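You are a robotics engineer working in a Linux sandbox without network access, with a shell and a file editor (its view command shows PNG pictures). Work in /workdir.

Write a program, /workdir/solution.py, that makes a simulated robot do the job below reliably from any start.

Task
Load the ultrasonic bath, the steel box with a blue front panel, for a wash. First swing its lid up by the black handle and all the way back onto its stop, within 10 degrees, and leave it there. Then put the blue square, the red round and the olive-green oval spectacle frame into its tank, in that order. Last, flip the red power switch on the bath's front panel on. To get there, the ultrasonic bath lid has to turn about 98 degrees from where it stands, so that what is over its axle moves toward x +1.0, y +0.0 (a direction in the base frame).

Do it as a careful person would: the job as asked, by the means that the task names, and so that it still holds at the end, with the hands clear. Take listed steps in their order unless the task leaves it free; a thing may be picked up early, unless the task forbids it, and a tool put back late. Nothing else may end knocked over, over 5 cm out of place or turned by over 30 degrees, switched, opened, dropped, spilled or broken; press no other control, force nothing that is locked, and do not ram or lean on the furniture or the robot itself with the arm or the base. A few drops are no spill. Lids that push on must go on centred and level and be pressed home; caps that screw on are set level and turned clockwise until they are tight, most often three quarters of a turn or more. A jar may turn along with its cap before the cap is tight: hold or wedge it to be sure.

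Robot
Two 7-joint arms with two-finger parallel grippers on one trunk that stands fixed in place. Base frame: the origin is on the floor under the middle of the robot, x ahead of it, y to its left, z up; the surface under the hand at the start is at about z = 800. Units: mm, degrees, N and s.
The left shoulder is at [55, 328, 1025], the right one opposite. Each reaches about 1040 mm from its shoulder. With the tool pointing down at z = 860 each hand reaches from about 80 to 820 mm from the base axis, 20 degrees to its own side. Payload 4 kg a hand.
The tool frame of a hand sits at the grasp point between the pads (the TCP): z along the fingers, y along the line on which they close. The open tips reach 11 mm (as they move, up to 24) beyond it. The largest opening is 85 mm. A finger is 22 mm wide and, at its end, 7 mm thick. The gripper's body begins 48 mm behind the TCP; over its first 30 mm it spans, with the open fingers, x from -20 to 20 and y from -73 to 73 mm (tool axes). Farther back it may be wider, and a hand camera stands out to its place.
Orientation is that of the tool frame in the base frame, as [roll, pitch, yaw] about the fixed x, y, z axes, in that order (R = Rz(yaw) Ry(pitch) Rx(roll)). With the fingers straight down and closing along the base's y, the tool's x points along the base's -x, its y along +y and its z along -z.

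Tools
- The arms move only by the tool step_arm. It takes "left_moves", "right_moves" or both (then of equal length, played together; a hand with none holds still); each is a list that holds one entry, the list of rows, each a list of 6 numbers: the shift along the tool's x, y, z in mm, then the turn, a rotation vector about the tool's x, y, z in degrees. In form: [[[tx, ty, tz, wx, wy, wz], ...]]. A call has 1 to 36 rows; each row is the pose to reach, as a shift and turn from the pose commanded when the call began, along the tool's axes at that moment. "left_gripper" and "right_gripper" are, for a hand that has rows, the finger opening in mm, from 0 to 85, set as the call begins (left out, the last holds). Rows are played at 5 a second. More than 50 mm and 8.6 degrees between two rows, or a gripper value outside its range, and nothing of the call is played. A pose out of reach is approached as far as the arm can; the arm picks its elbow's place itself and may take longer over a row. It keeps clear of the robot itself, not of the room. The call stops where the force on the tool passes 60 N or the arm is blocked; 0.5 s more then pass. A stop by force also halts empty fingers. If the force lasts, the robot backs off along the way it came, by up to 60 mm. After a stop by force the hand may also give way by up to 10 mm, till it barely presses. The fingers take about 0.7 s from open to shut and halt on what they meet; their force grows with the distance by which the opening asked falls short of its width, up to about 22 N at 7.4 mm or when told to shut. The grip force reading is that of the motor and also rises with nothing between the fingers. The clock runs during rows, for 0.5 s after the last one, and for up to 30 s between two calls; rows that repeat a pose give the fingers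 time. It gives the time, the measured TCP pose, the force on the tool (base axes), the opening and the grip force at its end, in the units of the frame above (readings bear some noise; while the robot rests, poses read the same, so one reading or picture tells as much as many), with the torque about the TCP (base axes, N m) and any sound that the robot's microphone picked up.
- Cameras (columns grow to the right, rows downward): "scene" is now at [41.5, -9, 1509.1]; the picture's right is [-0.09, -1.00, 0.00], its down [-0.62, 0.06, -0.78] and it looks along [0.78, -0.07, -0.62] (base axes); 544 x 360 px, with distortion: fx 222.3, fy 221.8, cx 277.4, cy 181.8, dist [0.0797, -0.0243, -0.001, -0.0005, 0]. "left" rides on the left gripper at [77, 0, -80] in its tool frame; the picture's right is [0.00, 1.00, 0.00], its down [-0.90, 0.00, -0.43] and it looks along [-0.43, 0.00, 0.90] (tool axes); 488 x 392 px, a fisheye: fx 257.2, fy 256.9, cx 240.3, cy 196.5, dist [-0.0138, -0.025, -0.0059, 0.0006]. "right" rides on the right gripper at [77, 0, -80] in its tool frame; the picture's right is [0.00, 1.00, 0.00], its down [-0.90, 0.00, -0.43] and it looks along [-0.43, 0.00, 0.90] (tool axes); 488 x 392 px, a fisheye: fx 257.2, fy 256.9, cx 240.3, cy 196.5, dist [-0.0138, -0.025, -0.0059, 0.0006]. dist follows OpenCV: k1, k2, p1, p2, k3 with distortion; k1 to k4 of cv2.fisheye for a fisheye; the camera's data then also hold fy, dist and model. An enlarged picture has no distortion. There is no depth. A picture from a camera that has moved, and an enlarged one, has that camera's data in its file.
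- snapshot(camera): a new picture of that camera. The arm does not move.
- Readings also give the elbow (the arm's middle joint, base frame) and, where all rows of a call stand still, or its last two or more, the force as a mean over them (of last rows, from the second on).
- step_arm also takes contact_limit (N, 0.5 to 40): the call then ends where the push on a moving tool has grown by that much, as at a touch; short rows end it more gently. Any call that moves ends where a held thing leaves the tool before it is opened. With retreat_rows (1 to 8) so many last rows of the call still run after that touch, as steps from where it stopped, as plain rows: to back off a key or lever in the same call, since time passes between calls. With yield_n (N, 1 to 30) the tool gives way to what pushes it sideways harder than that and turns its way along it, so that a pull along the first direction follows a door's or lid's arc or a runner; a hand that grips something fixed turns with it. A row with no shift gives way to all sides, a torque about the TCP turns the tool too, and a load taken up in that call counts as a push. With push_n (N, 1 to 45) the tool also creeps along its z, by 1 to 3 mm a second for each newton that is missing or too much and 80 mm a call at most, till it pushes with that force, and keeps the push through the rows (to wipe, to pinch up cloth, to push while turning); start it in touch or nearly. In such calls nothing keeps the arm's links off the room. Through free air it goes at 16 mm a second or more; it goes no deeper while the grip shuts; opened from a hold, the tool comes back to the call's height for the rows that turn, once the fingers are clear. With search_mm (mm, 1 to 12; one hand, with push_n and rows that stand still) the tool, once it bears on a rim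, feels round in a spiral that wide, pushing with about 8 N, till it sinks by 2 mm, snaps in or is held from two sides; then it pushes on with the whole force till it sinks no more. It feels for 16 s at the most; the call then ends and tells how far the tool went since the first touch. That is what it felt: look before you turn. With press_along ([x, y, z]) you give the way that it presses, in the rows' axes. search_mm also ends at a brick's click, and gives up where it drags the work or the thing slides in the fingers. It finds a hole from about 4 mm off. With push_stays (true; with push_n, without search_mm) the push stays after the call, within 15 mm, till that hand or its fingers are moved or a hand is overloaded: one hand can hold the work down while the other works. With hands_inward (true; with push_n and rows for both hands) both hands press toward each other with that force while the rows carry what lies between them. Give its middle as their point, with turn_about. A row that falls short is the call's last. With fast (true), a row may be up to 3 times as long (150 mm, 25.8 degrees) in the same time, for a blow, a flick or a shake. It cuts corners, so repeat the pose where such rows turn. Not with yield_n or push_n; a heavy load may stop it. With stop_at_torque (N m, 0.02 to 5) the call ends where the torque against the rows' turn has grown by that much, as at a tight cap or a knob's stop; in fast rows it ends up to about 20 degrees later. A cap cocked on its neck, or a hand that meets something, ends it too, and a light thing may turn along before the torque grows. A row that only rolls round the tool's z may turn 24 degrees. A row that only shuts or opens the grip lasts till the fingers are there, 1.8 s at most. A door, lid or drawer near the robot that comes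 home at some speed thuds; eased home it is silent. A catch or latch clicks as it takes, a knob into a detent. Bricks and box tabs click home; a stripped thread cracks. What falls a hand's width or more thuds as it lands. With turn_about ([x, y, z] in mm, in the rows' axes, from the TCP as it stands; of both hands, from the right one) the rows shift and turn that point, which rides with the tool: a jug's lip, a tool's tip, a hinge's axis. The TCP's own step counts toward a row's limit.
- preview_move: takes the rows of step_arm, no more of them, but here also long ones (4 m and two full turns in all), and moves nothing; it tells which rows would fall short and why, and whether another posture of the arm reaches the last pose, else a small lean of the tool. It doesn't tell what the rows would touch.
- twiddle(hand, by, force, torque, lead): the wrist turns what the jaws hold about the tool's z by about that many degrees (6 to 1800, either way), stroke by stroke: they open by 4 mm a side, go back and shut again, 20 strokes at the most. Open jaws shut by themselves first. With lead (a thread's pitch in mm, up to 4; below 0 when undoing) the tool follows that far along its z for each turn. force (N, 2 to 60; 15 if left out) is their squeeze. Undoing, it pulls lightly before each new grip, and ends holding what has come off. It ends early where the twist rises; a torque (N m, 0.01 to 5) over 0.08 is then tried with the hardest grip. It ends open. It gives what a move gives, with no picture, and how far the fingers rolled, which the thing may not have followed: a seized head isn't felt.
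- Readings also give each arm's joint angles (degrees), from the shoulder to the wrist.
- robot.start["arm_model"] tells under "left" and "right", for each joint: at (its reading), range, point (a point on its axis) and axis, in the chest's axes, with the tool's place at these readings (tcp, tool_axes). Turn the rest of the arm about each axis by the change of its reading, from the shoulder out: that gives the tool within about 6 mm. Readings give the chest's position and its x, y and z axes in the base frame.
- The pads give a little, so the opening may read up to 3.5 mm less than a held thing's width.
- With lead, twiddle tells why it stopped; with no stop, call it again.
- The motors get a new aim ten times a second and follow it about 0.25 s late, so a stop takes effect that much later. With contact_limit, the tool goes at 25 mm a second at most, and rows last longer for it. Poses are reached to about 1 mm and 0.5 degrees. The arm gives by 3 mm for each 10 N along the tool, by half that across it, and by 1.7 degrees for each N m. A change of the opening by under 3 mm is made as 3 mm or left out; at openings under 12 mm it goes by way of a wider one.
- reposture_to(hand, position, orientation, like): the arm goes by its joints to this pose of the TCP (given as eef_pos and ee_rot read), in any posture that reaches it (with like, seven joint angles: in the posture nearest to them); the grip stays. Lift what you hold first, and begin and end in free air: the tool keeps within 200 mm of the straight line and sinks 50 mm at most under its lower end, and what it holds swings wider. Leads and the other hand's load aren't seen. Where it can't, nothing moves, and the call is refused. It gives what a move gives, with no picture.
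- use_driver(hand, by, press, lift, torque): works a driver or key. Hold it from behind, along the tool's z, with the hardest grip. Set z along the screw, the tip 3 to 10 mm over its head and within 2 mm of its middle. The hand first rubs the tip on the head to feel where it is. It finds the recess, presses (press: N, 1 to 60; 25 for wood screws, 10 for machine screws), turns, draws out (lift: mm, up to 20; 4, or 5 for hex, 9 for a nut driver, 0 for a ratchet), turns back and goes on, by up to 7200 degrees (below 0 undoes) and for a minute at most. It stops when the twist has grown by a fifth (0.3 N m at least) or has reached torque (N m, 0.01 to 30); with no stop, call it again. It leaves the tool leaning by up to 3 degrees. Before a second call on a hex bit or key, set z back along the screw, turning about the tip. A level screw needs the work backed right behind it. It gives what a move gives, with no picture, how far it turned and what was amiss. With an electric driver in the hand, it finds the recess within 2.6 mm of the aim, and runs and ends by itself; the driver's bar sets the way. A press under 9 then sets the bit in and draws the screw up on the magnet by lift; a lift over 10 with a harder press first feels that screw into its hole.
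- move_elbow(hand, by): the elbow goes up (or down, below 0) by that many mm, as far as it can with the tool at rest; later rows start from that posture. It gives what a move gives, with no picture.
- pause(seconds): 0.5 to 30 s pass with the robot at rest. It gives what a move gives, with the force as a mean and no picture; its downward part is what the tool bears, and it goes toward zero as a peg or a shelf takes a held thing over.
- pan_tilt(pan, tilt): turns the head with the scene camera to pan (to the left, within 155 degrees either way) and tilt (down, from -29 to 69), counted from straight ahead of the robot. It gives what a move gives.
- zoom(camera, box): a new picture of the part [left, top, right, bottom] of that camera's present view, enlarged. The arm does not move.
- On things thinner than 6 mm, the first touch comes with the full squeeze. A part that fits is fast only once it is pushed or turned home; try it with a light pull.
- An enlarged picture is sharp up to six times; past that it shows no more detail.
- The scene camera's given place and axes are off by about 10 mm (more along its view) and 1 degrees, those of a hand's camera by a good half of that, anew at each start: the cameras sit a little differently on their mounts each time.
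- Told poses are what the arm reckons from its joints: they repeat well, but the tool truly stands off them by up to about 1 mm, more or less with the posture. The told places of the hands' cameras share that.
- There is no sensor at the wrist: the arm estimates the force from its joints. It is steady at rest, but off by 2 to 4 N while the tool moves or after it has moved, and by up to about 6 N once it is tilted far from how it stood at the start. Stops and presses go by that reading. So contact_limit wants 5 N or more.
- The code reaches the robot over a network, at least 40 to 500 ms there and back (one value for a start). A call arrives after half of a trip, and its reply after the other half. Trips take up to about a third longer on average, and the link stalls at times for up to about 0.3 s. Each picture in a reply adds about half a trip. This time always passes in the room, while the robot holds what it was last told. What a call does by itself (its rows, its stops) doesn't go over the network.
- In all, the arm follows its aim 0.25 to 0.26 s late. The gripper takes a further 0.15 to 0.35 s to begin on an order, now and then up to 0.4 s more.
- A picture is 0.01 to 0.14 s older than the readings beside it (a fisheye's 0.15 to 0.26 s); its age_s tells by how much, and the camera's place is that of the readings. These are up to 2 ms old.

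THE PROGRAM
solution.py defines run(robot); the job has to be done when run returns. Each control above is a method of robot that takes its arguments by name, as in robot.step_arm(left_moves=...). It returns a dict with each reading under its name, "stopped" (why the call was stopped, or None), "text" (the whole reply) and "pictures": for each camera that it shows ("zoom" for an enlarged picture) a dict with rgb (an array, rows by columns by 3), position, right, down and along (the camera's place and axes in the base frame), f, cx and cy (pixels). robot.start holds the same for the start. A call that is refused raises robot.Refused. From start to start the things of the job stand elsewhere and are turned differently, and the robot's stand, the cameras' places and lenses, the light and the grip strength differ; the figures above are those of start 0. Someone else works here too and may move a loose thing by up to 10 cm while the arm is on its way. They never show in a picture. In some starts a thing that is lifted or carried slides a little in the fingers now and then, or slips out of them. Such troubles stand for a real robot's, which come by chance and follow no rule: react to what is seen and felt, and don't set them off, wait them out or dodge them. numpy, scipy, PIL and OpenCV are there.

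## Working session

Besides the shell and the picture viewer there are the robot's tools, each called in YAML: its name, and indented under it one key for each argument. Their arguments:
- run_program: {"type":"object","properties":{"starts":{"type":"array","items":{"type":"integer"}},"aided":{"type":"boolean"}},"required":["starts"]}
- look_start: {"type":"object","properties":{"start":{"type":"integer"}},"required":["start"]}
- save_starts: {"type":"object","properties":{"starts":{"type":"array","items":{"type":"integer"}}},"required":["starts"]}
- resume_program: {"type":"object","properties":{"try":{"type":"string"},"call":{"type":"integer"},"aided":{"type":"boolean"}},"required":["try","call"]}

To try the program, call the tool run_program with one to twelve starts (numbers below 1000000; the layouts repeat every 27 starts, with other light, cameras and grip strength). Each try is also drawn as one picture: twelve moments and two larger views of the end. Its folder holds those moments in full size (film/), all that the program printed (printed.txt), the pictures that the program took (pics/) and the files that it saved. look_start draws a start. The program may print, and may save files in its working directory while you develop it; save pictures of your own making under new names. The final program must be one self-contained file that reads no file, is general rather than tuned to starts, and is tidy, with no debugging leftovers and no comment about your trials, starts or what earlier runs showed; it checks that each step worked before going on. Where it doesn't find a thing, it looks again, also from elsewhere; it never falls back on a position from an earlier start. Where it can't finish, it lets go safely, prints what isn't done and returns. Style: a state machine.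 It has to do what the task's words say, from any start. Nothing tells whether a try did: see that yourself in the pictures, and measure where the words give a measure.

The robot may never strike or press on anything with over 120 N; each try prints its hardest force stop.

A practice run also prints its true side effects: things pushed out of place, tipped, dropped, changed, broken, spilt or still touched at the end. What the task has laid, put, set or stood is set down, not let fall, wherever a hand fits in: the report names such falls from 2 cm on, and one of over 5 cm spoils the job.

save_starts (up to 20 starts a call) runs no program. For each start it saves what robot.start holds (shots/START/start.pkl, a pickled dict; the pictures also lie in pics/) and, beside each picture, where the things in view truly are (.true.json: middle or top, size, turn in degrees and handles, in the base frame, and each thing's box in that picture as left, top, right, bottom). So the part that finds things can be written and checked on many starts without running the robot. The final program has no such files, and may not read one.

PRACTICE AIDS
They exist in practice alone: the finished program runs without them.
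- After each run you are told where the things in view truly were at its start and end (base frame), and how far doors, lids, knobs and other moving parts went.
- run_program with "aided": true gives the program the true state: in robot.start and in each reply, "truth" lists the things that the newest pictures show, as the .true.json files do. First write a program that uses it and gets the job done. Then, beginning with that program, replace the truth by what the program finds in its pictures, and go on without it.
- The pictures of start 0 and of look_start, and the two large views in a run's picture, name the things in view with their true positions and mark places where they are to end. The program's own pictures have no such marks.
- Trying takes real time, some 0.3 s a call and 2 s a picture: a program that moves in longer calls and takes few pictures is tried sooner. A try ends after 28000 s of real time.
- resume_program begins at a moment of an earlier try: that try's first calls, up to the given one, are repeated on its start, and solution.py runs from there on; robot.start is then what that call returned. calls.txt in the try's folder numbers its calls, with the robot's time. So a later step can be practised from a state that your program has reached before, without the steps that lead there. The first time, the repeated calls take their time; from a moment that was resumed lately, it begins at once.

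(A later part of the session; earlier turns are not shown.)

View /tmp/a.png

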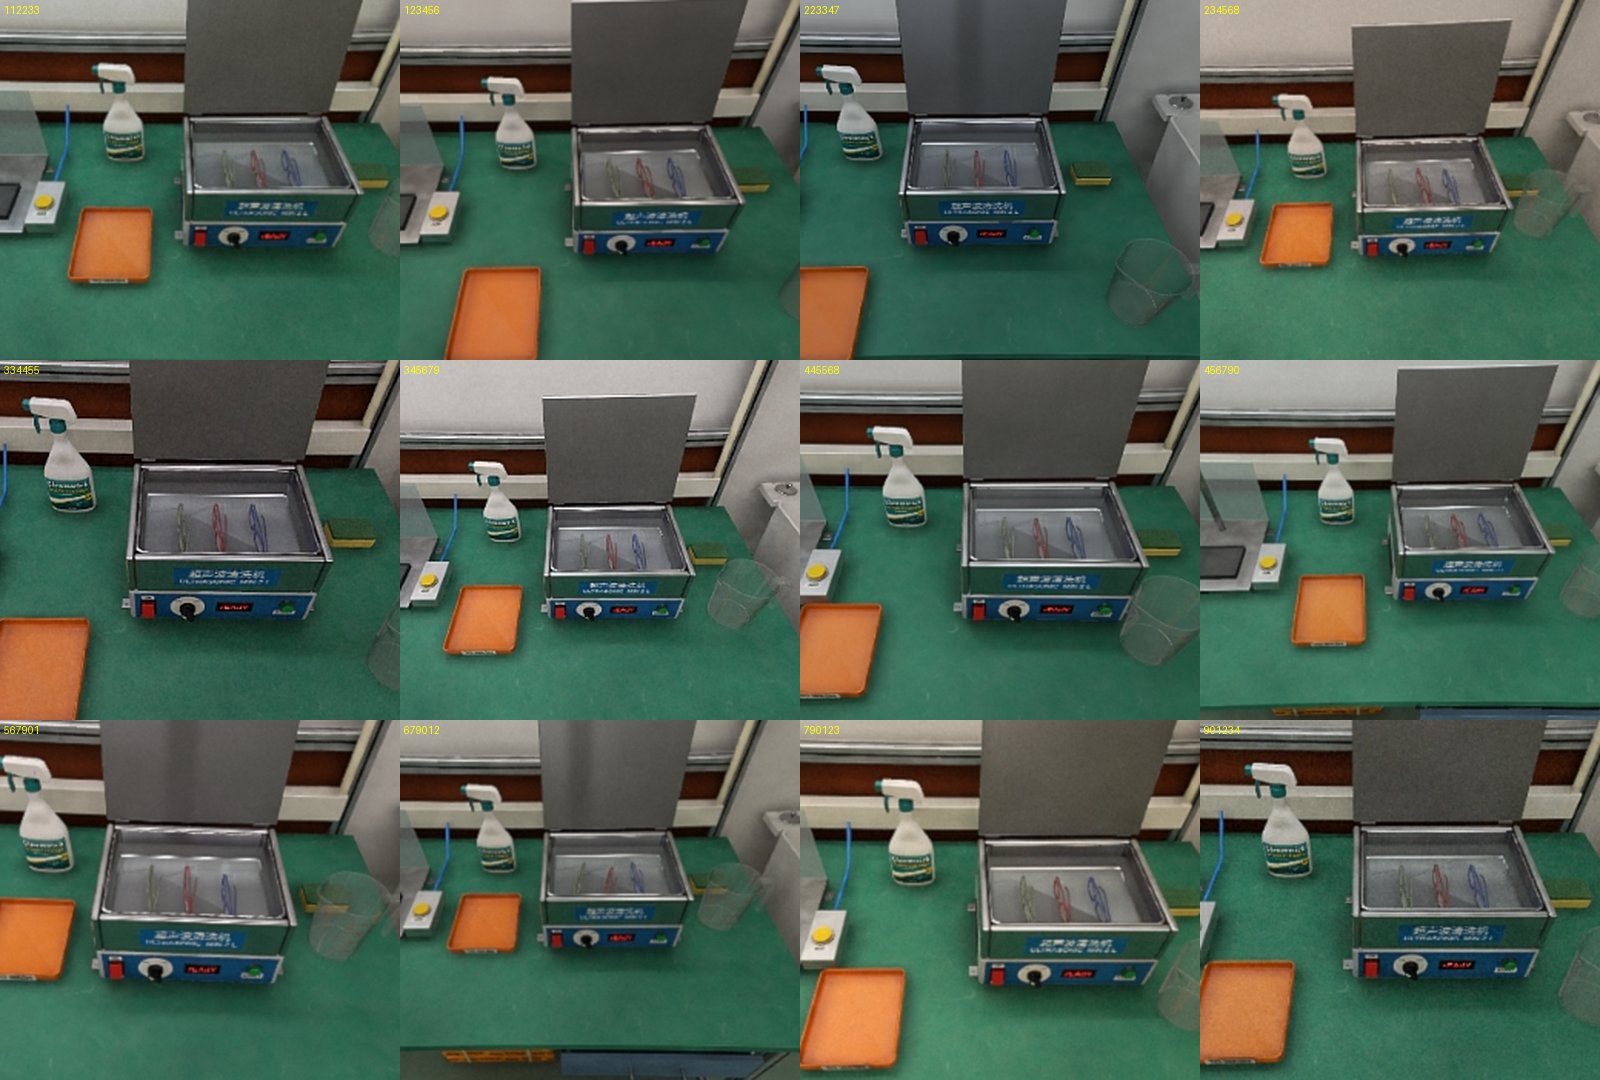

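View /tmp/b.png

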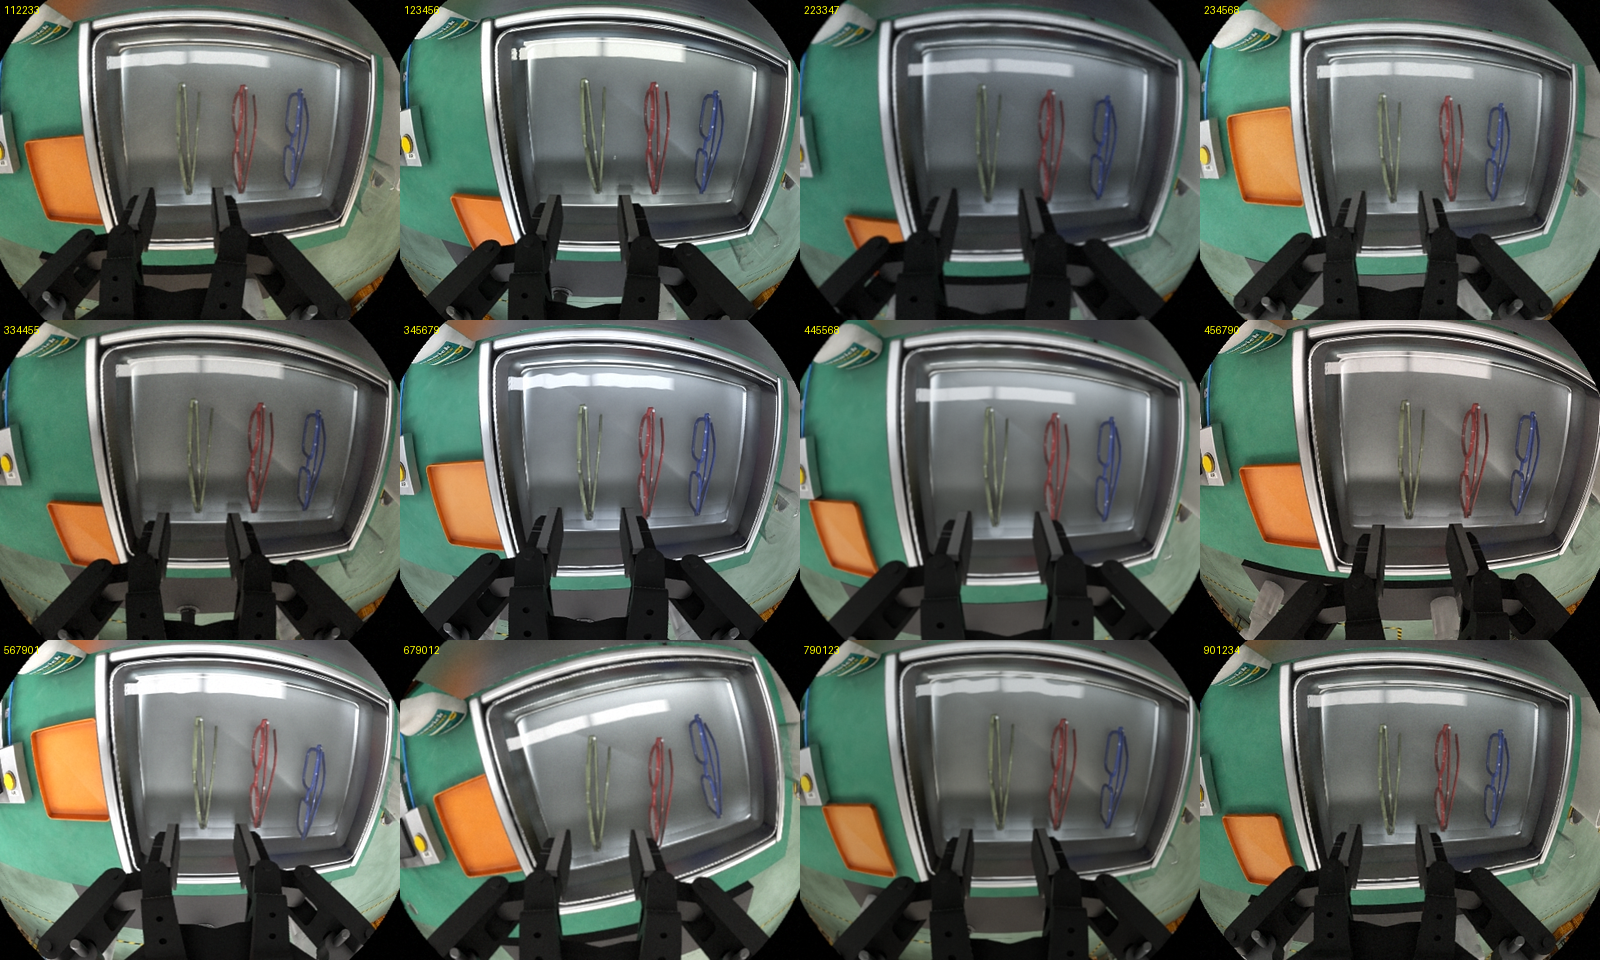

